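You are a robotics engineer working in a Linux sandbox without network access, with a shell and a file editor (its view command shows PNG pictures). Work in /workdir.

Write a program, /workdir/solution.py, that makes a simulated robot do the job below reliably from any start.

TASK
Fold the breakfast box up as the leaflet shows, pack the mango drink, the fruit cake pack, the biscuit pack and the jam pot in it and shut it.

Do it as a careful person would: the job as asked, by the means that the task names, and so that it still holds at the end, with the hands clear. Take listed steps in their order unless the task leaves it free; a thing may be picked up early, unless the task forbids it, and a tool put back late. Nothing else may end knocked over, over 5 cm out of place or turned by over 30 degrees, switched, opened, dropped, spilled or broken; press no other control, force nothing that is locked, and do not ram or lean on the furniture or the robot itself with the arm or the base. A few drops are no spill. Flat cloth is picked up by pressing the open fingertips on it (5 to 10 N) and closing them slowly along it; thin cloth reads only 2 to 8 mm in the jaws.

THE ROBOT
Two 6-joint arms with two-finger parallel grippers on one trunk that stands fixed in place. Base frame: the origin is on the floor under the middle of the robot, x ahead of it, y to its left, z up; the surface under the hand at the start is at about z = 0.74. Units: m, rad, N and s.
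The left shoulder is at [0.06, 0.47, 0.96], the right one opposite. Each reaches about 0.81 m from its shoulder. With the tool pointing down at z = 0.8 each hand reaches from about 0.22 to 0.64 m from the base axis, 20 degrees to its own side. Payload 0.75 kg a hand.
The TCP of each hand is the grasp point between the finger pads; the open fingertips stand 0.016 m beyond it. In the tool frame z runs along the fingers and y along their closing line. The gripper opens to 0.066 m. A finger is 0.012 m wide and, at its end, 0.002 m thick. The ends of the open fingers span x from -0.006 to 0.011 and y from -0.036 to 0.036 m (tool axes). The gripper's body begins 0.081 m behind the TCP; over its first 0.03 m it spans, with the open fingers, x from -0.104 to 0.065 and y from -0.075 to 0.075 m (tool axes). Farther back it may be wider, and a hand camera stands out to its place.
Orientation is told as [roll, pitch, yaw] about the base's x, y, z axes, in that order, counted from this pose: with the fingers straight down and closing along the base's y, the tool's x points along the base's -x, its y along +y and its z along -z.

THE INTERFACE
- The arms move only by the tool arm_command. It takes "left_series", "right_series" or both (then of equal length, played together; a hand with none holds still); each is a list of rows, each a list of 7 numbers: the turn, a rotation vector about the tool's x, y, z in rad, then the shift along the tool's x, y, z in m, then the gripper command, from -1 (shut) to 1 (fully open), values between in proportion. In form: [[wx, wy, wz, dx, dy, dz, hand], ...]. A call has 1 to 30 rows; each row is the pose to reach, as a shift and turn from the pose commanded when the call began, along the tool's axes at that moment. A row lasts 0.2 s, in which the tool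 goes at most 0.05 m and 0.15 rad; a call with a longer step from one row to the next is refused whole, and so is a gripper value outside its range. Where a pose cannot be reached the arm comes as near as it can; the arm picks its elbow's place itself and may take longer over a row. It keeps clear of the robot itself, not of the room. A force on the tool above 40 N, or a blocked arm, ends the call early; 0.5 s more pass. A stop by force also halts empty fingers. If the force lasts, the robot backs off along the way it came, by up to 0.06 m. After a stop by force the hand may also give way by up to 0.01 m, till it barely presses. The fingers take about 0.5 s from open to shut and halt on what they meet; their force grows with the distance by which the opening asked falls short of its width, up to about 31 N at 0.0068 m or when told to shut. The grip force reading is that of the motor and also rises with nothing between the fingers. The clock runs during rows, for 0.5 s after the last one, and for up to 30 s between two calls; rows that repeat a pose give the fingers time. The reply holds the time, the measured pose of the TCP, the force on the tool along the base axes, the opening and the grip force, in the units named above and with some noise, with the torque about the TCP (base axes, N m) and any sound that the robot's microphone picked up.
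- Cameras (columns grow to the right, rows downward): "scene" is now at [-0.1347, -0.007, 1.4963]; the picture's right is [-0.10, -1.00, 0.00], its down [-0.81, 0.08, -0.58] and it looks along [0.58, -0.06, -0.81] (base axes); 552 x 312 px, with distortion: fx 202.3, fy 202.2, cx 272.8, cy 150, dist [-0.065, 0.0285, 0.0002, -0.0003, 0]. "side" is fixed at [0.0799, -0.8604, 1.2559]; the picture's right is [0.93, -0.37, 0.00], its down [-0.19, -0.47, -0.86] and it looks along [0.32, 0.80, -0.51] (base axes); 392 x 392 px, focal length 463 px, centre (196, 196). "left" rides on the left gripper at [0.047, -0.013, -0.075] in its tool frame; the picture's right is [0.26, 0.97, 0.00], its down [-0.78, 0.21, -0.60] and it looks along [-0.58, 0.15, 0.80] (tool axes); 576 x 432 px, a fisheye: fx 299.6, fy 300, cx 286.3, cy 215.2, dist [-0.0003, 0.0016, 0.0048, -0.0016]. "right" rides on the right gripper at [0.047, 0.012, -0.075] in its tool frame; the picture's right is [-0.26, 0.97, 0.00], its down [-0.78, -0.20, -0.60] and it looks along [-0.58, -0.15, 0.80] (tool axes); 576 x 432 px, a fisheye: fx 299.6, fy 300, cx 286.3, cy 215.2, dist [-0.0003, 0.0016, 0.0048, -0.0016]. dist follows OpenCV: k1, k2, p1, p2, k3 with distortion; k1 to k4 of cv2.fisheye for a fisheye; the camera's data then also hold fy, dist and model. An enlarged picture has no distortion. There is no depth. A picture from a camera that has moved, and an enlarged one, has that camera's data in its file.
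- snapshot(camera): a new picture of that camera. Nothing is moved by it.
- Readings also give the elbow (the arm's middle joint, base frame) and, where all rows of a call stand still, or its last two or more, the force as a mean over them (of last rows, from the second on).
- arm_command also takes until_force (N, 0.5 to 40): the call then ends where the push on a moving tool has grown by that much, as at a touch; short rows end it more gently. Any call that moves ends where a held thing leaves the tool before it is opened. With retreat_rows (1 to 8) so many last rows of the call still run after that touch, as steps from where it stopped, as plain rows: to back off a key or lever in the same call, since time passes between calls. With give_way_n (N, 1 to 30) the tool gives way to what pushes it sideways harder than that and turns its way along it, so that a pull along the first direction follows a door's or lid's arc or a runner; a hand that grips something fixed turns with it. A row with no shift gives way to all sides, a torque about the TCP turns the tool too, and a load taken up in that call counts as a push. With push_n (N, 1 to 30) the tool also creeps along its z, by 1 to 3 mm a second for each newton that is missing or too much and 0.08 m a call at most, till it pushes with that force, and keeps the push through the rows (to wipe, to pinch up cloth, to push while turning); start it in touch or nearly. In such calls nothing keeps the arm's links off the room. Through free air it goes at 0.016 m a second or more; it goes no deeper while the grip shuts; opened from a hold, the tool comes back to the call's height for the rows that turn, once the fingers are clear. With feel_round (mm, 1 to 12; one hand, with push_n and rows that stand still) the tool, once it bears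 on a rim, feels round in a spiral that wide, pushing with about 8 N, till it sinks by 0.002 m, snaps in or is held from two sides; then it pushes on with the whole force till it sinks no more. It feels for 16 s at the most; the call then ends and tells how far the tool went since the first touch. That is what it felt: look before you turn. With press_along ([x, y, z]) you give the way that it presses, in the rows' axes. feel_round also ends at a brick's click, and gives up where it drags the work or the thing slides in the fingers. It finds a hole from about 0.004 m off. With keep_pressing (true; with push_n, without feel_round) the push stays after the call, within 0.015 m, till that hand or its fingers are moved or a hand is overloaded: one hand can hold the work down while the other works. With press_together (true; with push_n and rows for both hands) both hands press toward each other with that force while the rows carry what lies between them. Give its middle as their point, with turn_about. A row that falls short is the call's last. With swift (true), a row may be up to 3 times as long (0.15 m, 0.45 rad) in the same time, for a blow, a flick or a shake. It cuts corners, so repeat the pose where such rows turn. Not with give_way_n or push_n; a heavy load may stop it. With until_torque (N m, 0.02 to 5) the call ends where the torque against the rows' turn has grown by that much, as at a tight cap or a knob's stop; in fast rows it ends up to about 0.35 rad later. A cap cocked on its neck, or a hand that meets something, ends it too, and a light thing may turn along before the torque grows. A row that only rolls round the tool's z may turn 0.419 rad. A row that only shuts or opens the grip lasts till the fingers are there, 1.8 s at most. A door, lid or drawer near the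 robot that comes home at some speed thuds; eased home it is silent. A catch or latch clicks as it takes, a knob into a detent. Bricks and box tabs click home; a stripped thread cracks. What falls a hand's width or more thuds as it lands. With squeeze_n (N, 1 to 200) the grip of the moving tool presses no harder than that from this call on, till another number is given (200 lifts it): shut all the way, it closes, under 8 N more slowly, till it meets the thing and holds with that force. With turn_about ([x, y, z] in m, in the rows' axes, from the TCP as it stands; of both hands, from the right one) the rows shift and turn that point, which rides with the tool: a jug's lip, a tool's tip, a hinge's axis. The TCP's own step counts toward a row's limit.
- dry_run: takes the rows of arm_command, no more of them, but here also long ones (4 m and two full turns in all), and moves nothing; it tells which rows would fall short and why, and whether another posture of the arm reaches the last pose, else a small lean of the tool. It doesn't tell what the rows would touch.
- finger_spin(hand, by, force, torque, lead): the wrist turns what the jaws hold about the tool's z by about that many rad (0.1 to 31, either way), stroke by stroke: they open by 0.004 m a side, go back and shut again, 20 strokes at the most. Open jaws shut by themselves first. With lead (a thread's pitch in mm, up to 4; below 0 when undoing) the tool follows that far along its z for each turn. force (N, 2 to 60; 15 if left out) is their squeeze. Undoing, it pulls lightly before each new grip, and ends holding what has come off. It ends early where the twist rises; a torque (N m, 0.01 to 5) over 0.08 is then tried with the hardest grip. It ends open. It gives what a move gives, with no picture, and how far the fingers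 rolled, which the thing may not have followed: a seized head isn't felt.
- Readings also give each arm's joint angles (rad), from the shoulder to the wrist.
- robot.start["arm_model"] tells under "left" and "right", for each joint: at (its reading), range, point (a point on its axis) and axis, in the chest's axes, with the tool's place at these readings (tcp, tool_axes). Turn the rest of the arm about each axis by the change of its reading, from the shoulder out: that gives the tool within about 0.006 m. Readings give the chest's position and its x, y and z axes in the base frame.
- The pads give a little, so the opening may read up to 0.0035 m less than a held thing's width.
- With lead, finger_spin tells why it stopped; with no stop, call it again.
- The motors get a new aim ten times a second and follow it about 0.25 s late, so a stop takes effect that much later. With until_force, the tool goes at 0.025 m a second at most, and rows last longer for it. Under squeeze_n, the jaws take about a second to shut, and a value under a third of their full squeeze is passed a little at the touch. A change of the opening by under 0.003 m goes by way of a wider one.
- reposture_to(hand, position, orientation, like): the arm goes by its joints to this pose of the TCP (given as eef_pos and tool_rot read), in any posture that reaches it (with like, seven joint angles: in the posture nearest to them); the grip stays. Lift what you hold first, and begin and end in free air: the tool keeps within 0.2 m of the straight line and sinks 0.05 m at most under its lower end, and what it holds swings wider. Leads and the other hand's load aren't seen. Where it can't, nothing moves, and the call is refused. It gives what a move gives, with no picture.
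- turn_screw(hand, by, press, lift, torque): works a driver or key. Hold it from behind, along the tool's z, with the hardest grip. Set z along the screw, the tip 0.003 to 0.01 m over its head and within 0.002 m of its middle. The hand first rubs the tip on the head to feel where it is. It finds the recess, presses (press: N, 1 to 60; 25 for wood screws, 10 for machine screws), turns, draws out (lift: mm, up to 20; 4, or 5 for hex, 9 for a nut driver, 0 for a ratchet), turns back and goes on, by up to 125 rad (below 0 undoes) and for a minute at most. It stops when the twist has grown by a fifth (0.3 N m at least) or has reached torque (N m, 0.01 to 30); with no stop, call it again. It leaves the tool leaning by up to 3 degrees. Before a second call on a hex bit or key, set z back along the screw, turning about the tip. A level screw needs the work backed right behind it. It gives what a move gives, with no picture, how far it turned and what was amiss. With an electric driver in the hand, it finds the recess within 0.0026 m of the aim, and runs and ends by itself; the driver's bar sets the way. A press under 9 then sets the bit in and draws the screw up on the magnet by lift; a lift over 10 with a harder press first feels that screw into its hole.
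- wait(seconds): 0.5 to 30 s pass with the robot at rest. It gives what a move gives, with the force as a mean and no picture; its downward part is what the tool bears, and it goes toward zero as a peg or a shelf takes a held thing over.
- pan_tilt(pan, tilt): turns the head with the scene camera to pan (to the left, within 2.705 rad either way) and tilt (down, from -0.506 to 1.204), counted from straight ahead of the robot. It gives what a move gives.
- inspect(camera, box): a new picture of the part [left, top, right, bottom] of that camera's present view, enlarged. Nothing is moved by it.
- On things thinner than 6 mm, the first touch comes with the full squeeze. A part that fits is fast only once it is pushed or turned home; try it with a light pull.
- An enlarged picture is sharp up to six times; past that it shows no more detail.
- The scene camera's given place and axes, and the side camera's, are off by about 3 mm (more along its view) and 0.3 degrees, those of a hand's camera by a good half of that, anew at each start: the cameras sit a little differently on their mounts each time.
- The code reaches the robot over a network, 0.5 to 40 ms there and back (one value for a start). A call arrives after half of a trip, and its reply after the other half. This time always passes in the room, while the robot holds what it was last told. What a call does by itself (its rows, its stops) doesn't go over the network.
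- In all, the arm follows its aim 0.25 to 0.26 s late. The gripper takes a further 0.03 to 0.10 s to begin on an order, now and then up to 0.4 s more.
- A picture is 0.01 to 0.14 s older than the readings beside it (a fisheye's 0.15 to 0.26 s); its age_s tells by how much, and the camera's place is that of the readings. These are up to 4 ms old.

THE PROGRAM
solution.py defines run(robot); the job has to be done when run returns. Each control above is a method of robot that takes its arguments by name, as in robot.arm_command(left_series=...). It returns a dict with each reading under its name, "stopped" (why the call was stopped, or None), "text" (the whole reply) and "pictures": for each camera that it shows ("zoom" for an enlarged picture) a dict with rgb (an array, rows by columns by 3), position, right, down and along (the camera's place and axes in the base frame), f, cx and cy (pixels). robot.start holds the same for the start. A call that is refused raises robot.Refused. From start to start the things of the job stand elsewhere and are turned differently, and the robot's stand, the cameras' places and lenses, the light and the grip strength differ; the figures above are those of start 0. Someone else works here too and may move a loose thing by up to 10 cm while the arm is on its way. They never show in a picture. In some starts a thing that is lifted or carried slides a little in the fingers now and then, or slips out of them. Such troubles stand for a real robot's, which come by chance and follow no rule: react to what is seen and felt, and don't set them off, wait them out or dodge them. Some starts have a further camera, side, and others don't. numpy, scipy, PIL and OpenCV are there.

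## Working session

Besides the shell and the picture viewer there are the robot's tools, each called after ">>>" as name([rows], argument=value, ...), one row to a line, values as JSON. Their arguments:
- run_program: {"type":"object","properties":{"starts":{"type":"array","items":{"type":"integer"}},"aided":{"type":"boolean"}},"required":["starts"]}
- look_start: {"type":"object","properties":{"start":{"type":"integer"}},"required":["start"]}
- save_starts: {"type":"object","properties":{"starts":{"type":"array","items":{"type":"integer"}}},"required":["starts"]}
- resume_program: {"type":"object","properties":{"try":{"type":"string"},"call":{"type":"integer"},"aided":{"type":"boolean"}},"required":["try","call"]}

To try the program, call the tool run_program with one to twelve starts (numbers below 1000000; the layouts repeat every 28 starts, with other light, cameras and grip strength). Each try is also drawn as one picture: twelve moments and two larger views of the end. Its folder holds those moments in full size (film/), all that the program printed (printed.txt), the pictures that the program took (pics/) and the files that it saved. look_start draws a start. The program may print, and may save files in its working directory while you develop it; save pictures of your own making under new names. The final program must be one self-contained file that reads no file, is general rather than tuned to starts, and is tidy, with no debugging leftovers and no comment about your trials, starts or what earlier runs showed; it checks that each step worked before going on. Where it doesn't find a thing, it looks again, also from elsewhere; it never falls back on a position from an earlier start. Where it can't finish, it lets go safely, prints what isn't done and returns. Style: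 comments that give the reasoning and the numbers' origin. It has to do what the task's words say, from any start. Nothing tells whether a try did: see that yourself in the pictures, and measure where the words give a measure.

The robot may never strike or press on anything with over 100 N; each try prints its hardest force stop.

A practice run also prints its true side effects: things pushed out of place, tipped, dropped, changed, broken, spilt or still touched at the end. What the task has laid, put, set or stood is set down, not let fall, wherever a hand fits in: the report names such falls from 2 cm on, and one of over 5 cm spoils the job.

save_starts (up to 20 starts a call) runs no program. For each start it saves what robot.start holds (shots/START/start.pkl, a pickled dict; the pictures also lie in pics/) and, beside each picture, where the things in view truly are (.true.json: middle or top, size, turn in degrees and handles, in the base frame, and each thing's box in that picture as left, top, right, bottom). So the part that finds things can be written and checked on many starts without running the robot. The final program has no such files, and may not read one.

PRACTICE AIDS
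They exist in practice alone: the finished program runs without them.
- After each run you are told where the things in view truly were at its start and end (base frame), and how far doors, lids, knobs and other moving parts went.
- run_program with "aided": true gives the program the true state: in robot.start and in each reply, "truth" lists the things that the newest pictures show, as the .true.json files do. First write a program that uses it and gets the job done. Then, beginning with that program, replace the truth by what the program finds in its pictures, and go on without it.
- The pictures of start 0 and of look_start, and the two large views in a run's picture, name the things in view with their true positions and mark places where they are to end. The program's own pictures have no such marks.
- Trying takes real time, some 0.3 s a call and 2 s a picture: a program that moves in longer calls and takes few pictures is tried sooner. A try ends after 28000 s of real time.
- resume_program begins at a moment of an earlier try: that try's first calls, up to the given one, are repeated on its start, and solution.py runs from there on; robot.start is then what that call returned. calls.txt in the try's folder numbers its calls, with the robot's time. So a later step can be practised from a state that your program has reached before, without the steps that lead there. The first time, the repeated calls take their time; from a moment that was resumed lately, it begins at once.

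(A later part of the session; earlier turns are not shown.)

>>> run_program(starts=[7,35,63], aided=true)

```text
start 7: the program ran to its end; ended at 3 s after 2 calls; force stops 0; side effects: none; picture: runs/011_start7/film.png
truly, at the start (base frame, m): breakfast box middle [0.462, 0.07, 0.741], turned -175.0 degrees; mango drink middle [0.319, 0.318, 0.756], turned 78.0 degrees; breakfast box inside top [0.462, 0.068, 0.743], turned -175.0 degrees; fruit cake pack middle [0.329, 0.442, 0.756], turned -48.0 degrees; biscuit pack middle [0.327, -0.371, 0.753], turned -134.0 degrees; jam pot middle [0.445, -0.479, 0.757], turned 174.0 degrees; breakfast box inner wall middle [0.446, 0.244, 0.741], turned to -0.0 degrees (shut 90.0, open 0.0); breakfast box wall top middle [0.448, 0.215, 0.741], turned to -0.0 degrees (shut 90.0, open 0.0); breakfast box front wall middle [0.451, 0.187, 0.741], turned to -0.0 degrees (shut 90.0, open 0.0); breakfast box right lid wing middle [0.373, -0.172, 0.741], turned to 0.0 degrees (shut 90.0, open 0.0); breakfast box right back ear middle [0.352, -0.058, 0.741], turned to 0.0 degrees (shut 90.0, open 0.0); breakfast box right front ear middle [0.329, 0.175, 0.741], turned to -0.0 degrees (shut 90.0, open 0.0); breakfast box left front ear middle [0.572, 0.198, 0.741], turned to -0.0 degrees (shut 90.0, open 0.0); breakfast box lid middle [0.484, -0.158, 0.741], turned to 0.0 degrees (shut 90.0, open 0.0); breakfast box back wall middle [0.473, -0.047, 0.741], turned to -0.0 degrees (shut 90.0, open 0.0); breakfast box right side middle [0.341, 0.058, 0.741], turned to 0.0 degrees (shut 90.0, open 0.0)
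truly, at the end (base frame, m): breakfast box middle [0.462, 0.07, 0.741], turned -175.0 degrees; mango drink middle [0.319, 0.318, 0.756], turned 78.0 degrees; breakfast box inside top [0.462, 0.068, 0.743], turned -175.0 degrees; fruit cake pack middle [0.329, 0.442, 0.756], turned -48.0 degrees; biscuit pack middle [0.327, -0.371, 0.753], turned -134.0 degrees; jam pot middle [0.445, -0.479, 0.757], turned 174.0 degrees; breakfast box right lid wing middle [0.373, -0.172, 0.741], turned to 0.0 degrees (shut 90.0, open 0.0); breakfast box right front ear middle [0.329, 0.175, 0.741], turned to -0.0 degrees (shut 90.0, open 0.0); breakfast box wall top middle [0.448, 0.215, 0.741], turned to -0.0 degrees (shut 90.0, open 0.0); breakfast box front wall middle [0.451, 0.187, 0.741], turned to -0.0 degrees (shut 90.0, open 0.0); breakfast box inner wall middle [0.446, 0.244, 0.741], turned to -0.0 degrees (shut 90.0, open 0.0); breakfast box lid middle [0.484, -0.158, 0.741], turned to 0.0 degrees (shut 90.0, open 0.0); breakfast box right back ear middle [0.352, -0.058, 0.741], turned to 0.0 degrees (shut 90.0, open 0.0); breakfast box right side middle [0.341, 0.058, 0.741], turned to 0.0 degrees (shut 90.0, open 0.0); breakfast box lid flap middle [0.494, -0.265, 0.741], turned to 0.0 degrees (shut 90.0, open 0.0); breakfast box back wall middle [0.473, -0.047, 0.741], turned to -0.0 degrees (shut 90.0, open 0.0)
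truly, parts that move: breakfast box inner wall turns from 90 (shut) to 0 (open) degrees: -0 at the start, -0 to -0 on the way, -0 at the end; breakfast box wall top turns from 90 (shut) to 0 (open) degrees: -0 at the start, -0 to -0 on the way, -0 at the end; breakfast box front wall turns from 90 (shut) to 0 (open) degrees: -0 at the start, -0 to -0 on the way, -0 at the end; breakfast box right lid wing turns from 90 (shut) to 0 (open) degrees: 0 at the start, 0 to 0 on the way, 0 at the end; breakfast box right back ear turns from 90 (shut) to 0 (open) degrees: 0 at the start, 0 to 0 on the way, 0 at the end; breakfast box right front ear turns from 90 (shut) to 0 (open) degrees: -0 at the start, -0 to -0 on the way, -0 at the end; breakfast box left front ear turns from 90 (shut) to 0 (open) degrees: -0 at the start, -0 to -0 on the way, -0 at the end; breakfast box lid turns from 90 (shut) to 0 (open) degrees: 0 at the start, 0 to 0 on the way, 0 at the end

start 35: the program ran to its end; ended at 3 s after 2 calls; force stops 0; side effects: none; picture: runs/011_start35/film.png
truly, at the start (base frame, m): breakfast box middle [0.462, 0.07, 0.741], turned -175.0 degrees; mango drink middle [0.319, 0.318, 0.756], turned 78.0 degrees; breakfast box inside top [0.462, 0.068, 0.743], turned -175.0 degrees; fruit cake pack middle [0.329, 0.442, 0.756], turned -48.0 degrees; biscuit pack middle [0.327, -0.371, 0.753], turned -134.0 degrees; jam pot middle [0.445, -0.479, 0.757], turned 174.0 degrees; breakfast box right front ear middle [0.329, 0.175, 0.741], turned to -0.0 degrees (shut 90.0, open 0.0); breakfast box front wall middle [0.451, 0.187, 0.741], turned to -0.0 degrees (shut 90.0, open 0.0); breakfast box wall top middle [0.448, 0.215,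 0.741], turned to -0.0 degrees (shut 90.0, open 0.0); breakfast box inner wall middle [0.446, 0.244, 0.741], turned to -0.0 degrees (shut 90.0, open 0.0); breakfast box right side middle [0.341, 0.058, 0.741], turned to 0.0 degrees (shut 90.0, open 0.0); breakfast box right back ear middle [0.352, -0.058, 0.741], turned to 0.0 degrees (shut 90.0, open 0.0); breakfast box right lid wing middle [0.373, -0.172, 0.741], turned to 0.0 degrees (shut 90.0, open 0.0); breakfast box left front ear middle [0.572, 0.198, 0.741], turned to -0.0 degrees (shut 90.0, open 0.0); breakfast box left side middle [0.584, 0.081, 0.741], turned to 0.0 degrees (shut 90.0, open 0.0); breakfast box back wall middle [0.473, -0.047, 0.741], turned to -0.0 degrees (shut 90.0, open 0.0)
truly, at the end (base frame, m): breakfast box middle [0.462, 0.07, 0.741], turned -175.0 degrees; mango drink middle [0.319, 0.318, 0.756], turned 78.0 degrees; breakfast box inside top [0.462, 0.068, 0.743], turned -175.0 degrees; fruit cake pack middle [0.329, 0.442, 0.756], turned -48.0 degrees; biscuit pack middle [0.327, -0.371, 0.753], turned -134.0 degrees; jam pot middle [0.445, -0.479, 0.757], turned 174.0 degrees; breakfast box right lid wing middle [0.373, -0.172, 0.741], turned to 0.0 degrees (shut 90.0, open 0.0); breakfast box right front ear middle [0.329, 0.175, 0.741], turned to -0.0 degrees (shut 90.0, open 0.0); breakfast box wall top middle [0.448, 0.215, 0.741], turned to -0.0 degrees (shut 90.0, open 0.0); breakfast box front wall middle [0.451, 0.187, 0.741], turned to -0.0 degrees (shut 90.0, open 0.0); breakfast box inner wall middle [0.446, 0.244, 0.741], turned to -0.0 degrees (shut 90.0, open 0.0); breakfast box lid middle [0.484, -0.158, 0.741], turned to 0.0 degrees (shut 90.0, open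 0.0); breakfast box right back ear middle [0.352, -0.058, 0.741], turned to 0.0 degrees (shut 90.0, open 0.0); breakfast box right side middle [0.341, 0.058, 0.741], turned to 0.0 degrees (shut 90.0, open 0.0); breakfast box lid flap middle [0.494, -0.265, 0.741], turned to 0.0 degrees (shut 90.0, open 0.0); breakfast box back wall middle [0.473, -0.047, 0.741], turned to -0.0 degrees (shut 90.0, open 0.0)
truly, parts that move: breakfast box right front ear turns from 90 (shut) to 0 (open) degrees: -0 at the start, -0 to -0 on the way, -0 at the end; breakfast box front wall turns from 90 (shut) to 0 (open) degrees: -0 at the start, -0 to -0 on the way, -0 at the end; breakfast box wall top turns from 90 (shut) to 0 (open) degrees: -0 at the start, -0 to -0 on the way, -0 at the end; breakfast box inner wall turns from 90 (shut) to 0 (open) degrees: -0 at the start, -0 to -0 on the way, -0 at the end; breakfast box right side turns from 90 (shut) to 0 (open) degrees: 0 at the start, 0 to 0 on the way, 0 at the end; breakfast box right back ear turns from 90 (shut) to 0 (open) degrees: 0 at the start, 0 to 0 on the way, 0 at the end; breakfast box right lid wing turns from 90 (shut) to 0 (open) degrees: 0 at the start, 0 to 0 on the way, 0 at the end; breakfast box left front ear turns from 90 (shut) to 0 (open) degrees: -0 at the start, -0 to -0 on the way, -0 at the end

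start 63: the program ran to its end; ended at 3 s after 2 calls; force stops 0; side effects: none; picture: runs/011_start63/film.png
truly, at the start (base frame, m): breakfast box middle [0.462, 0.07, 0.741], turned -175.0 degrees; mango drink middle [0.319, 0.318, 0.756], turned 78.0 degrees; breakfast box inside top [0.462, 0.068, 0.743], turned -175.0 degrees; fruit cake pack middle [0.329, 0.442, 0.756], turned -48.0 degrees; biscuit pack middle [0.327, -0.371, 0.753], turned -134.0 degrees; jam pot middle [0.445, -0.479, 0.757], turned 174.0 degrees; breakfast box right lid wing middle [0.373, -0.172, 0.741], turned to 0.0 degrees (shut 90.0, open 0.0); breakfast box right back ear middle [0.352, -0.058, 0.741], turned to 0.0 degrees (shut 90.0, open 0.0); breakfast box right front ear middle [0.329, 0.175, 0.741], turned to -0.0 degrees (shut 90.0, open 0.0); breakfast box right side middle [0.341, 0.058, 0.741], turned to 0.0 degrees (shut 90.0, open 0.0); breakfast box lid middle [0.484, -0.158, 0.741], turned to 0.0 degrees (shut 90.0, open 0.0); breakfast box back wall middle [0.473, -0.047, 0.741], turned to -0.0 degrees (shut 90.0, open 0.0); breakfast box front wall middle [0.451, 0.187, 0.741], turned to -0.0 degrees (shut 90.0, open 0.0); breakfast box wall top middle [0.448, 0.215, 0.741], turned to -0.0 degrees (shut 90.0, open 0.0); breakfast box inner wall middle [0.446, 0.244, 0.741], turned to -0.0 degrees (shut 90.0, open 0.0); breakfast box lid flap middle [0.494, -0.265, 0.741], turned to 0.0 degrees (shut 90.0, open 0.0)
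truly, at the end (base frame, m): breakfast box middle [0.462, 0.07, 0.741], turned -175.0 degrees; mango drink middle [0.319, 0.318, 0.756], turned 78.0 degrees; breakfast box inside top [0.462, 0.068, 0.743], turned -175.0 degrees; fruit cake pack middle [0.329, 0.442, 0.756], turned -48.0 degrees; biscuit pack middle [0.327, -0.371, 0.753], turned -134.0 degrees; jam pot middle [0.445, -0.479, 0.757], turned 174.0 degrees; breakfast box right lid wing middle [0.373, -0.172, 0.741], turned to 0.0 degrees (shut 90.0, open 0.0); breakfast box right front ear middle [0.329, 0.175, 0.741], turned to -0.0 degrees (shut 90.0, open 0.0); breakfast box wall top middle [0.448, 0.215, 0.741], turned to -0.0 degrees (shut 90.0, open 0.0); breakfast box front wall middle [0.451, 0.187, 0.741], turned to -0.0 degrees (shut 90.0, open 0.0); breakfast box inner wall middle [0.446, 0.244, 0.741], turned to -0.0 degrees (shut 90.0, open 0.0); breakfast box lid middle [0.484, -0.158, 0.741], turned to 0.0 degrees (shut 90.0, open 0.0); breakfast box right back ear middle [0.352, -0.058, 0.741], turned to 0.0 degrees (shut 90.0, open 0.0); breakfast box right side middle [0.341, 0.058, 0.741], turned to 0.0 degrees (shut 90.0, open 0.0); breakfast box lid flap middle [0.494, -0.265, 0.741], turned to 0.0 degrees (shut 90.0, open 0.0); breakfast box back wall middle [0.473, -0.047, 0.741], turned to -0.0 degrees (shut 90.0, open 0.0)
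truly, parts that move: breakfast box right lid wing turns from 90 (shut) to 0 (open) degrees: 0 at the start, 0 to 0 on the way, 0 at the end; breakfast box right back ear turns from 90 (shut) to 0 (open) degrees: 0 at the start, 0 to 0 on the way, 0 at the end; breakfast box right front ear turns from 90 (shut) to 0 (open) degrees: -0 at the start, -0 to -0 on the way, -0 at the end; breakfast box right side turns from 90 (shut) to 0 (open) degrees: 0 at the start, 0 to 0 on the way, 0 at the end; breakfast box lid turns from 90 (shut) to 0 (open) degrees: 0 at the start, 0 to 0 on the way, 0 at the end; breakfast box back wall turns from 90 (shut) to 0 (open) degrees: -0 at the start, -0 to -0 on the way, -0 at the end; breakfast box front wall turns from 90 (shut) to 0 (open) degrees: -0 at the start, -0 to -0 on the way, -0 at the end; breakfast box wall top turns from 90 (shut) to 0 (open) degrees: -0 at the start, -0 to -0 on the way, -0 at the end
```

```bash
cd /workdir; for s in 7 35 63; do cut -c1-200 runs/011_start$s/dev.txt | sed 's/, 0.74[12]\]//; s/  */ /g'; done
```

```text
Traceback (most recent call last):
 File "solution.py", line 184, in run
 try: experiment(LG)
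 ~~~~~~~~~~^^^^
 File "solution.py", line 242, in experiment
 b.move({Rr:[(W(-30,10,30),Rh,0),(W(-30,10,10),Rh,0),(W(-30,10,3),Rh,0)]})
 ~~~~~~^^^^^^^^^^^^^^^^^^^^^^^^^^^^^^^^^^^^^^^^^^^^^^^^^^^^^^^^^^^^^^^^^^^
 File "solution.py", line 143, in move
 raise Failed(f'the {arm.name} hand cannot reach {p} {arm.joints_for(p, R)}')
<run_path>.Failed: the right hand cannot reach [0.4929 0.063 0.75 ] [ 0.8197 1.142 0.7579 0.3333 0.7479 -0.6433]

Traceback (most recent call last):
 File "solution.py", line 184, in run
 try: experiment(LG)
 ~~~~~~~~~~^^^^
 File "solution.py", line 242, in experiment
 b.move({Rr:[(W(-30,10,30),Rh,0),(W(-30,10,10),Rh,0),(W(-30,10,3),Rh,0)]})
 ~~~~~~^^^^^^^^^^^^^^^^^^^^^^^^^^^^^^^^^^^^^^^^^^^^^^^^^^^^^^^^^^^^^^^^^^^
 File "solution.py", line 143, in move
 raise Failed(f'the {arm.name} hand cannot reach {p} {arm.joints_for(p, R)}')
<run_path>.Failed: the right hand cannot reach [0.4928 0.0629 0.75 ] [ 0.8197 1.1416 0.7588 0.3334 0.7475 -0.6436]

Traceback (most recent call last):
 File "solution.py", line 184, in run
 try: experiment(LG)
 ~~~~~~~~~~^^^^
 File "solution.py", line 242, in experiment
 b.move({Rr:[(W(-30,10,30),Rh,0),(W(-30,10,10),Rh,0),(W(-30,10,3),Rh,0)]})
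 ~~~~~~^^^^^^^^^^^^^^^^^^^^^^^^^^^^^^^^^^^^^^^^^^^^^^^^^^^^^^^^^^^^^^^^^^^
 File "solution.py", line 143, in move
 raise Failed(f'the {arm.name} hand cannot reach {p} {arm.joints_for(p, R)}')
<run_path>.Failed: the right hand cannot reach [0.4929 0.063 0.75 ] [ 0.8197 1.142 0.7579 0.3333 0.748 -0.6433]
```

```bash
cd /workdir && ls && cat src/a_motion.py
```

```text
dev
last.sh
mk.sh
pics
runs
shots
solution.py
src
start0
import numpy as np
import cv2
from scipy.spatial.transform import Rotation as Rot

DOWN = np.diag([-1.0, 1.0, -1.0])
UP = np.array([0.0, 0.0, 1.0])
JOINTS = [0, 1, 3, 4, 5, 6]
TIP = np.array([0.002, 0.0, 0.016])
UPPER, BEND, FORE, HAND = np.hypot(0.3, 0.05955), np.arctan2(0.05955, 0.3), 0.3, 0.2
Q_LOW = np.array([-2.9, -1.7, 0.5, -2.9, 0.25, -2.9])
Q_HIGH = np.array([2.9, 1.12, 2.95, 2.9, 2.08, 2.9])
STIFF = np.array([250.0, 265.0, 227.0, 78.0, 70.0, 10.0])


def unit(v):
    v = np.asarray(v, float)
    return v / np.linalg.norm(v)


def turn(axis, angle):
    x, y, z = axis
    k = np.array([[0, -z, y], [z, 0, -x], [-y, x, 0]], float)
    return np.eye(3) + np.sin(angle) * k + (1 - np.cos(angle)) * k @ k


def rotvec(R):
    return Rot.from_matrix(R).as_rotvec()


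def rotmat(w):
    return Rot.from_rotvec(w).as_matrix()


def tool_axes(along, closing):
    z = unit(along)
    y = unit(closing - z * np.dot(closing, z))
    return np.column_stack([np.cross(y, z), y, z])


class Failed(Exception):
    pass


class Arm:
    def __init__(self, name, reply):
        self.name = name
        self.side = 1 if name == 'left' else -1
        self.shoulder = np.array([0.06, 0.47 * self.side, 0.96])
        self.read(reply)
        self.cmd = self.fk(self.q - np.eye(6)[1] * 0.012)
        self.aim_q = self.q.copy()
        self.slack = np.zeros(6)
        self.trim = np.zeros(6)
        self.push = np.zeros(3)
        self.gap = 0.066
        self.aim = (self.p + self.R @ TIP, self.R)

    def read(self, reply):
        n = self.name
        self.p = np.array(reply[n + '_eef_pos'])
        self.R = Rot.from_euler('xyz', reply[n + '_tool_rot']).as_matrix() @ DOWN
        self.q = self.ik(self.p, self.R)
        self.force = np.array(reply[n + '_contact_force'])
        self.opening = reply[n + '_finger_gap']
        self.tip = self.p + self.R @ TIP

    def fk(self, q):
        s = -self.side
        A = turn(UP, s * q[0])
        reach = UPPER * np.sin(q[1] + BEND) + FORE * np.sin(q[1] + q[2])
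        rise = UPPER * np.cos(q[1] + BEND) + FORE * np.cos(q[1] + q[2])
        R = A @ turn((0, 1, 0), q[1] + q[2]) @ turn(UP, s * q[3]) @ turn((0, 1, 0), q[4]) @ turn(UP, s * q[5])
        return self.shoulder + A @ [reach, 0, rise] + HAND * R[:, 2], R

    def ik(self, p, R):
        s = -self.side
        w = p - HAND * R[:, 2] - self.shoulder
        heading, d = np.arctan2(w[1], w[0]), np.linalg.norm(w)
        elbow = np.arccos(np.clip((d * d - UPPER ** 2 - FORE ** 2) / (2 * UPPER * FORE), -1, 1))
        lean = np.arccos(w[2] / d) - np.arctan2(FORE * np.sin(elbow), UPPER + FORE * np.cos(elbow))
        W = (turn(UP, heading) @ turn((0, 1, 0), lean + elbow)).T @ R
        return np.array([s * heading, lean - BEND, elbow + BEND, s * np.arctan2(W[1, 2], W[0, 2]),
                         np.arccos(np.clip(W[2, 2], -1, 1)), s * np.arctan2(W[2, 1], -W[2, 0])])

    def jacobian(self, q):
        p, R = self.fk(q)
        moved = [self.fk(q + d) for d in np.eye(6) * 1e-6]
        return np.array([np.r_[p2 - p + (R2 - R) @ TIP, rotvec(R2 @ R.T)] for p2, R2 in moved]).T / 1e-6

    def lead(self, q):
        a, b = UPPER * np.sin(q[1] + BEND), FORE * np.sin(q[1] + q[2])
        sag = np.array([0, 68 * a + 52 * b - 5, 16 - 52 * a - 28 * b, 0, 34 * a + 11 * b - 9, 0])
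        band = np.array([3, 9 + 26 * a + 20 * b, 7, 3, 4.5, 3])
        return (band * self.slack - sag) / 1000 + self.trim

    def joints_for(self, tip, R):
        return self.ik(tip - R @ TIP, R)

    def margin(self, tip, R):
        q = self.joints_for(tip, R)
        return min((q - Q_LOW).min(), (Q_HIGH - q).min())


class Body:
    def __init__(self, robot):
        self.robot = robot
        self.reply = robot.start
        self.arms = [Arm(n, robot.start) for n in ('left', 'right')]
        self.left, self.right = self.arms

    def call(self, name, **args):
        self.reply = getattr(self.robot, name)(**args)
        for arm in self.arms:
            arm.read(self.reply)
        return self.reply

    def reset(self, arm, tip, R):
        p = tip - R @ TIP
        q = arm.ik(p, R)
        self.call('reposture_to', hand=arm.name, position=p.tolist(),
                  orientation=Rot.from_matrix(R @ DOWN).as_euler('xyz').tolist(), like=np.insert(q, 2, 0).tolist())
        arm.cmd, arm.aim, arm.aim_q = (p, R), (arm.tip, arm.R), arm.q

    def move(self, paths, step=0.035, hold=0, **options):
        """paths: {arm: [(tip, R, gap), ...]}"""
        rows = {arm: [] for arm in paths}
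        last = {arm: (*arm.aim, arm.gap) for arm in paths}
        for k in range(max(map(len, paths.values()))):
            goal = {arm: path[min(k, len(path) - 1)] for arm, path in paths.items()}
            n = 1
            for arm, (p, R, _) in goal.items():
                n = max(n, np.linalg.norm(p - last[arm][0]) / step, np.linalg.norm(rotvec(last[arm][1].T @ R)) / 0.11)
            n = int(np.ceil(n - 1e-6))
            for arm, (p, R, gap) in goal.items():
                p0, R0, _ = last[arm]
                w = rotvec(R0.T @ R)
                rows[arm] += [(p0 + (p - p0) * i / n, R0 @ rotmat(w * i / n), gap) for i in range(1, n + 1)]
            last = goal
        for arm in rows:
            rows[arm] += rows[arm][-1:] * hold
            for p, R, _ in rows[arm]:
                if arm.margin(p, R) < 0:
                    raise Failed(f'the {arm.name} hand cannot reach {p} {arm.joints_for(p, R)}')
        for k in range(0, len(rows[arm]), 30):
            series = {}
            for arm in rows:
                p0, R0 = arm.cmd
                out = series[arm.name + '_series'] = []
                for tip, R, gap in rows[arm][k:k + 30]:
                    q = arm.joints_for(tip, R)
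                    arm.slack = np.clip(arm.slack + (q - arm.aim_q) / 0.001, -1, 1)
                    arm.aim, arm.aim_q, arm.gap = (tip, R), q, gap
                    arm.cmd = pc, Rc = arm.fk(q + arm.lead(q) + arm.jacobian(q)[:3].T @ arm.push / STIFF)
                    out.append([*rotvec(R0.T @ Rc).tolist(), *(R0.T @ (pc - p0)).tolist(), float(np.clip(gap / 0.033 - 1, -1, 1))])
            self.call('arm_command', **series, **options)
        return self.reply
```

```bash
cd /workdir && cat dev/harness.py dev/ex.py dev/cam.py dev/box.py dev/e6.py; cat mk.sh last.sh dev/sheet.py
```

```text
# ---- development harness ----
import pickle, traceback, os
np.set_printoptions(precision=4, suppress=True, linewidth=220)
TRUE={'front':'front wall','top':'wall top','inner':'inner wall','back':'back wall','lid':'lid','flap':'lid flap','sideR':'right side','sideL':'left side','earBR':'right back ear','earBL':'left back ear','earFR':'right front ear','earFL':'left front ear','wingR':'right lid wing','wingL':'left lid wing'}
class Logged:
    def __init__(s,robot):
        s._r=robot; s.first=s.start=robot.start; s.Refused=robot.Refused; s.log=[]; s.T={}; s.seen=set(); s.note(robot.start); s.keys=None; s.extra=None
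    def note(s,r):
        if r.get('truth'):
            s.seen={t['name'] for t in r['truth']}
            for t in r['truth']: s.T[t['name']]=t
    def ang(s,*names): return ' '.join(f"{n}={s.T['breakfast box '+TRUE[n]]['now']}"+('' if 'breakfast box '+TRUE[n] in s.seen else '?') for n in (names or TRUE) if 'breakfast box '+TRUE[n] in s.T and (names or abs(s.T['breakfast box '+TRUE[n]]['now'])>0.9))
    def box(s): t=s.T['breakfast box']; return t['centre'],t['yaw'],t['tilt']
    def __getattr__(s,n):
        f=getattr(s._r,n)
        def g(**a):
            r=f(**a); s.note(r); s.log.append((n,a,r,s.extra() if s.extra else None))
            odd={k:v for k,v in r.items() if k not in s.start and 'joints allow' not in k and 'mean force' not in k and k!='truth'}
            if (odd or r.get('stopped')) and n not in('inspect','snapshot','dry_run'): print('   !!',len(s.log),n,r.get('stopped'),odd)
            return r
        return g
def run(robot):
    global LG
    import sys
    keep=sys.stdout; sys.stdout=open('dev.txt','w',buffering=1)
    LG=Logged(robot)
    try: experiment(LG)
    except Exception: print(traceback.format_exc())
    finally:
        sys.stdout=keep
        pickle.dump((LG.first,LG.log),open('log.pkl','wb'))

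CENTRES={'front':(0,-117.1),'top':(0,-146.2),'inner':(0,-174.6),'back':(0,117.4),'lid':(0,229.3),'flap':(0,336.7),'sideR':(122.1,0),'sideL':(-122.1,0),'earBR':(122,117),'earBL':(-122,117),'earFR':(122,-117.3),'earFL':(-122,-117.3),'wingR':(112,232.7),'wingL':(-112,232.7)}
def true_pose(truth):
    T={t['name']:t for t in truth}; b=T['breakfast box']; A=[0j]; Bp=[complex(*b['centre'][:2])]
    for k,c in (('front',-91.5j),('back',91.5j),('sideR',96.5),('sideL',-96.5)):
        if 'breakfast box '+TRUE[k] in T: A.append(c); Bp.append(complex(*T['breakfast box '+TRUE[k]]['pivot'][:2]))
    if all(abs(T.get('breakfast box '+n,{'now':9})['now'])<2 for n in('lid','back wall')):
        for k,c in (('lid',142.7j),('flap',315.6j),('wingR',92+229.4j),('wingL',-92+229.4j)):
            if 'breakfast box '+TRUE[k] in T: A.append(c); Bp.append(complex(*T['breakfast box '+TRUE[k]]['pivot'][:2]))
    A=np.array(A)/1000; Bp=np.array(Bp)
    z=np.sum((Bp-Bp.mean())*np.conj(A-A.mean()))+.003*np.exp(1j*np.radians(b['yaw'])); z/=abs(z); c=Bp.mean()-z*A.mean()
    return c.real,c.imag,float(np.angle(z))
class Ex(Body):
    def __init__(s,robot,src=None,call=None):
        super().__init__(robot); s.cams=dict(robot.start['pictures'])
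        robot.extra=lambda:pickle.loads(pickle.dumps([a.__dict__ for a in s.arms]))
        if src:
            st,log=pickle.load(open(f'/workdir/runs/{src}/log.pkl','rb')); s.cams=dict(st['pictures']); robot.log=log[:call]; robot.first=st
            for n,a,r,e in log[:call]:
                robot.note(r); s.cams.update({k:v for k,v in r['pictures'].items() if k!='zoom'})
            for a,e in zip(s.arms,log[call-1][3]):
                if isinstance(e,dict): a.__dict__.update(e); a.read(robot.start)
                else: a.cmd,a.aim,a.aim_q=e
        s.pose()
    def show(s,a,tag=''): print(tag,len(s.robot.log),a.name[0],s.reply['time_s'],np.round(s.B.T@(a.tip-s.c)*1000,1),'e',np.round(s.B.T@(a.tip-a.aim[0])*1000,1),'F',a.force,s.robot.ang(),*s.robot.box())
    def zoom(s,cam,P,half):
        pic=s.cams[cam]; uv=project(pic,P); H,W=pic['rgb'].shape[:2]
        s.robot.inspect(camera=cam,box=[float(uv[0]-half*W/H),float(uv[1]-half),float(uv[0]+half*W/H),float(uv[1]+half)])
    def snap(s,cam): s.cams[cam]=s.robot.snapshot(camera=cam)['pictures'][cam]
    def W(s,x,y,z): return s.c+s.B@np.array([x,y,z])/1000
    def pose(s):
        x,y,yaw=true_pose([s.robot.T[n] for n in s.robot.seen|{'breakfast box'}]); s.c,s.B=np.array([x,y,.74]),turn(UP,yaw)
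import numpy as np, cv2
def project(pic, P):
    P=np.asarray(P,float)
    d=P-np.asarray(pic['position'])
    x,y,z=d@np.asarray(pic['right']),d@np.asarray(pic['down']),d@np.asarray(pic['along'])
    m=pic.get('model')
    if m=='fisheye':
        r=np.hypot(x,y)+1e-12; t=np.arctan2(r,z); k=pic['dist']; t2=t*t
        s=t*(1+t2*(k[0]+t2*(k[1]+t2*(k[2]+t2*k[3]))))/r
        a,b=x*s,y*s
    else:
        a,b=x/z,y/z
        if m=='radial':
            k1,k2,p1,p2,k3=pic['dist']; r2=a*a+b*b; s=1+r2*(k1+r2*(k2+r2*k3))
            a,b=a*s+2*p1*a*b+p2*(r2+2*a*a), b*s+p1*(r2+2*b*b)+2*p2*a*b
    return np.stack([pic['cx']+pic['f']*a, pic['cy']+pic.get('fy',pic['f'])*b],-1)
import numpy as np
def both(half): return half+[(-x,y) for x,y in half[::-1]]
def flip(poly,sx,sy=1):
    p=[(sx*x,sy*y) for x,y in poly]
    return p if sx*sy>0 else p[::-1]
EAR=[(98.5,88),(145,88),(145,127),(134,146),(98.5,146)]
WING=[(92,148),(99,150),(108,155.5),(117,165),(134,194),(134,290),(92,306)]
# name: parent, pivot, axis, outline (counter-clockwise)
PANELS={'base':(None,(0,0),(1,0),both([(96.5,-91.5),(96.5,91.5)])),
 'front':('base',(0,-91.5),(-1,0),both([(96.5,-142.5),(96.5,-91.5)])),
 'top':('front',(0,-142.5),(-1,0),both([(92.5,-149.5),(92.5,-142.5)])),
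 'inner':('top',(0,-149.5),(-1,0),both([(35,-197),(37,-199.7),(69,-199.7),(71,-197),(90,-197),(92.5,-149.5)])),
 'back':('base',(0,91.5),(1,0),both([(96.5,91.5),(96.5,142.7)])),
 'lid':('back',(0,142.7),(1,0),both([(92,142.7),(92,315.5)])),
 'flap':('lid',(0,315.5),(1,0),both([(86,315.5),(75,356)]))}
for s,n in ((1,'R'),(-1,'L')):
    PANELS['side'+n]=('base',(s*96.5,0),(0,-s),flip([(96.5,-88),(146.5,-88),(146.5,88),(96.5,88)],s))
    PANELS['earB'+n]=('side'+n,(0,88),(1,0),flip(EAR,s))
    PANELS['earF'+n]=('side'+n,(0,-88),(-1,0),flip(EAR,s,-1))
    PANELS['wing'+n]=('lid',(s*92,0),(0,-s),flip(WING,s))
TRUE={'front':'front wall','top':'wall top','inner':'inner wall','back':'back wall','lid':'lid','flap':'lid flap','sideR':'right side','sideL':'left side','earBR':'right back ear','earBL':'left back ear','earFR':'right front ear','earFL':'left front ear','wingR':'right lid wing','wingL':'left lid wing'}
def experiment(robot):
    b=Ex(robot); L,Rr=b.arms; W=b.W
    b.move({a:[(np.array([.36,.2*a.side,.88]),turn(UP,-a.side*1.2)@DOWN,.066)] for a in b.arms})
    b.snap('scene')
    Rh=tool_axes([0.2,0.6,-1],np.array([-1,0.3,0]))
    b.move({Rr:[(W(-30,10,30),Rh,0),(W(-30,10,10),Rh,0),(W(-30,10,3),Rh,0)]})
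    Rr.push=-UP*22; b.move({Rr:[(W(-30,10,3),Rh,0)]},step=.008); b.show(Rr)
    V=[[(0,0,(1,0),6,-1),(.35,0,(1,0),6,-1),(0,.066,(1,0),6,-1)],[(.7,.066,(1,0),8,-3),(1,.066,(1,0),8,-3),(1,0,(1,0),8,-3)],[(.6,0,(0,1),6,-1),(1,0,(0,1),8,-2),(.6,.066,(0,1),8,-1)]]
    pick={0.0:0}
    import hashlib
    k=int(os.getcwd().split('start')[1])//28
    for lean,gap,cl,depth,z0 in V[k]:
      try:
        b.pose(); B=b.B; print('variant',lean,gap,cl,depth)
        Rl=B@turn(UP,np.pi)@tool_axes([lean,0,-1],np.array([*cl,0]))
        off=Rl@np.array([0,gap/2,0]) if cl[0] else Rl@np.array([.005,0,0])*[1,1,-1]
        def F(x,z): return (W(x,-35,z)+off,Rl,gap)
        def show(x,z): print(x,z,len(robot.log),np.round(B.T@(L.tip-off-b.c)*1000,1),L.force,L.opening,robot.ang('sideR'),*robot.box()[:2])
        b.move({L:[F(154,30),F(154,10),F(154,3),F(154,z0)]}); show(154,z0)
        for x in (149,145,146-depth): b.move({L:[F(x,z0)]},step=.005); show(x,z0)
        for z in (0,1,2,3,4.5,6,8): b.move({L:[F(x,z)]},step=.005); show(x,z)
        b.move({L:[F(156,10)]},step=.01); show(156,10)
      except Failed as e: print(e)
#!/bin/bash
cd /workdir; cat src/*.py dev/harness.py "$@" > solution.py
#!/bin/bash
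d=$(ls -d /workdir/runs/* | tail -1); echo $d; cut -c1-${2:-220} $d/dev.txt | tail -${1:-100}
import sys,glob,cv2,numpy as np,os
# sheet.py run pattern cols width [first last]
d=sorted(glob.glob('/workdir/runs/'+sys.argv[1]+'*'))[-1]; fs=sorted(f for p in sys.argv[2].split(',') for f in glob.glob(d+'/pics/*'+p+'*.png')); cols=int(sys.argv[3]); w=int(sys.argv[4])
if len(sys.argv)>5: fs=[f for f in fs if int(sys.argv[5])<=int(os.path.basename(f)[:3])<=int(sys.argv[6])]
ims=[cv2.imread(f) for f in fs]; h=min(int(w*i.shape[0]/i.shape[1]) for i in ims); h=max(h,int(np.median([w*i.shape[0]/i.shape[1] for i in ims])*.9)) if h<np.median([w*i.shape[0]/i.shape[1] for i in ims])-2 else h
S=np.zeros((h*-(-len(fs)//cols),w*cols,3),np.uint8)
for k,(f,i) in enumerate(zip(fs,ims)):
    s=min(w/i.shape[1],h/i.shape[0]); i=cv2.resize(i,None,fx=s,fy=s,interpolation=cv2.INTER_AREA)[:h,:w].copy(); cv2.putText(i,os.path.basename(f)[:3],(3,15),0,.5,(0,0,255),1)
    S[k//cols*h:k//cols*h+i.shape[0],k%cols*w:k%cols*w+i.shape[1]]=i
cv2.imwrite('/workdir/pics/g.png',S)
```

View /workdir/start0/pics/000_side.png

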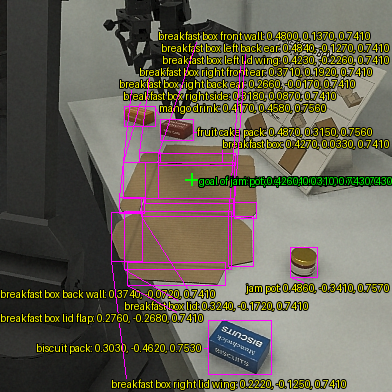

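View /workdir/start0/pics/000_scene.png

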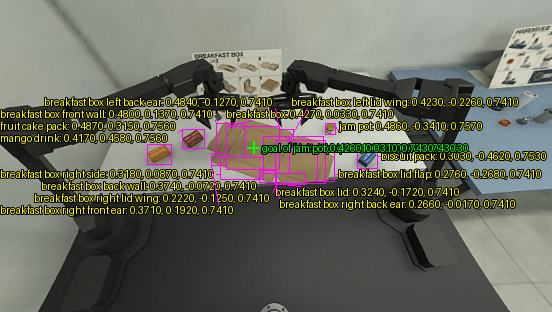

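```bash
cd /workdir && ls runs pics dev shots/7 shots/7/pics && python3 -c "
import json
t=json.load(open('shots/7/pics/000_scene.true.json'))
for x in (t if isinstance(t,list) else t.get('things',t)): print(x)
" | cut -c1-420
```

```text
dev:
a10.py
a2.py
a3.py
a4.py
a5.py
a6.py
a7.py
a8.py
a9.py
base0.py
box.py
cal.pkl
cam.py
e1.py
e2.py
e3.py
e4.py
e5.py
e6.py
ex.py
harness.py
kin.py
lag.pkl
piv.py
sheet.py
top.py

pics:
all_scene.png
g.png
rect.png
z.png

runs:
003_start4
004_start4
005_start4
006_start4
007_start4
008_start20
008_start4
008_start7
009_start7
010_start7
011_start35
011_start63
011_start7

shots/7:
pics
start.pkl

shots/7/pics:
000_left.json
000_left.png
000_left.true.json
000_right.json
000_right.png
000_right.true.json
000_scene.json
000_scene.png
000_scene.true.json
000_side.json
000_side.png
000_side.true.json
{'name': 'breakfast box', 'centre': [0.462, 0.07, 0.741], 'size': [0.193, 0.183, 0.003], 'yaw': -175.0, 'tilt': 0, 'foot_top_z': [0.74, 0.743], 'box': [243, 87, 287, 124]}
{'name': 'mango drink', 'centre': [0.319, 0.318, 0.756], 'size': [0.084, 0.046, 0.033], 'yaw': 78.0, 'tilt': 0, 'foot_top_z': [0.74, 0.773], 'box': [186, 118, 212, 137]}
{'name': 'breakfast box inside', 'top': [0.462, 0.068, 0.743], 'size': [0.166, 0.146], 'yaw': -175.0}
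{'name': 'fruit cake pack', 'centre': [0.329, 0.442, 0.756], 'size': [0.08, 0.05, 0.032], 'yaw': -48.0, 'tilt': 0, 'foot_top_z': [0.74, 0.772], 'box': [156, 113, 182, 136]}
{'name': 'biscuit pack', 'centre': [0.327, -0.371, 0.753], 'size': [0.075, 0.045, 0.026], 'yaw': -134.0, 'tilt': 0, 'foot_top_z': [0.74, 0.766], 'box': [362, 126, 386, 147]}
{'name': 'jam pot', 'centre': [0.445, -0.479, 0.757], 'size': [0.043, 0.043, 0.035], 'yaw': 174.0, 'tilt': 0, 'foot_top_z': [0.74, 0.775], 'box': [389, 106, 403, 120]}
{'name': 'breakfast box inner wall', 'centre': [0.446, 0.244, 0.741], 'handles': [[0.444, 0.261, 0.741]], 'moves': 'turns', 'axis': [1.0, 0.1, 0.0], 'pivot': [0.448, 0.218, 0.741], 'now': -0.0, 'shut_open': [90.0, 0.0], 'box': [215, 88, 231, 124]}
{'name': 'breakfast box wall top', 'centre': [0.448, 0.215, 0.741], 'moves': 'turns', 'axis': [1.0, 0.1, 0.0], 'pivot': [0.449, 0.212, 0.741], 'now': -0.0, 'shut_open': [90.0, 0.0], 'box': [228, 88, 232, 124]}
{'name': 'breakfast box front wall', 'centre': [0.451, 0.187, 0.741], 'moves': 'turns', 'axis': [1.0, 0.1, 0.0], 'pivot': [0.453, 0.161, 0.741], 'now': -0.0, 'shut_open': [90.0, 0.0], 'box': [229, 88, 244, 125]}
{'name': 'breakfast box right lid wing', 'centre': [0.373, -0.172, 0.741], 'handles': [[0.359, -0.186, 0.741]], 'moves': 'turns', 'axis': [-0.1, 1.0, 0.0], 'pivot': [0.392, -0.167, 0.741], 'now': 0.0, 'shut_open': [90.0, 0.0], 'box': [302, 121, 340, 130]}
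{'name': 'breakfast box right back ear', 'centre': [0.352, -0.058, 0.741], 'handles': [[0.358, -0.08, 0.741]], 'moves': 'turns', 'axis': [-1.0, -0.1, 0.0], 'pivot': [0.348, -0.03, 0.741], 'now': 0.0, 'shut_open': [90.0, 0.0], 'box': [287, 123, 302, 134]}
{'name': 'breakfast box right front ear', 'centre': [0.329, 0.175, 0.741], 'handles': [[0.332, 0.198, 0.741]], 'moves': 'turns', 'axis': [1.0, 0.1, 0.0], 'pivot': [0.332, 0.146, 0.741], 'now': -0.0, 'shut_open': [90.0, 0.0], 'box': [228, 124, 244, 135]}
{'name': 'breakfast box left front ear', 'centre': [0.572, 0.198, 0.741], 'handles': [[0.56, 0.22, 0.741]], 'moves': 'turns', 'axis': [1.0, 0.1, 0.0], 'pivot': [0.576, 0.169, 0.741], 'now': -0.0, 'shut_open': [90.0, 0.0], 'box': [231, 80, 245, 88]}
{'name': 'breakfast box lid', 'centre': [0.484, -0.158, 0.741], 'moves': 'turns', 'axis': [-1.0, -0.1, 0.0], 'pivot': [0.476, -0.072, 0.741], 'now': 0.0, 'shut_open': [90.0, 0.0], 'box': [297, 87, 342, 122]}
{'name': 'breakfast box back wall', 'centre': [0.473, -0.047, 0.741], 'moves': 'turns', 'axis': [-1.0, -0.1, 0.0], 'pivot': [0.471, -0.021, 0.741], 'now': -0.0, 'shut_open': [90.0, 0.0], 'box': [285, 87, 300, 123]}
{'name': 'breakfast box right side', 'centre': [0.341, 0.058, 0.741], 'moves': 'turns', 'axis': [-0.1, 1.0, 0.0], 'pivot': [0.366, 0.061, 0.741], 'now': 0.0, 'shut_open': [90.0, 0.0], 'box': [243, 122, 288, 135]}
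```

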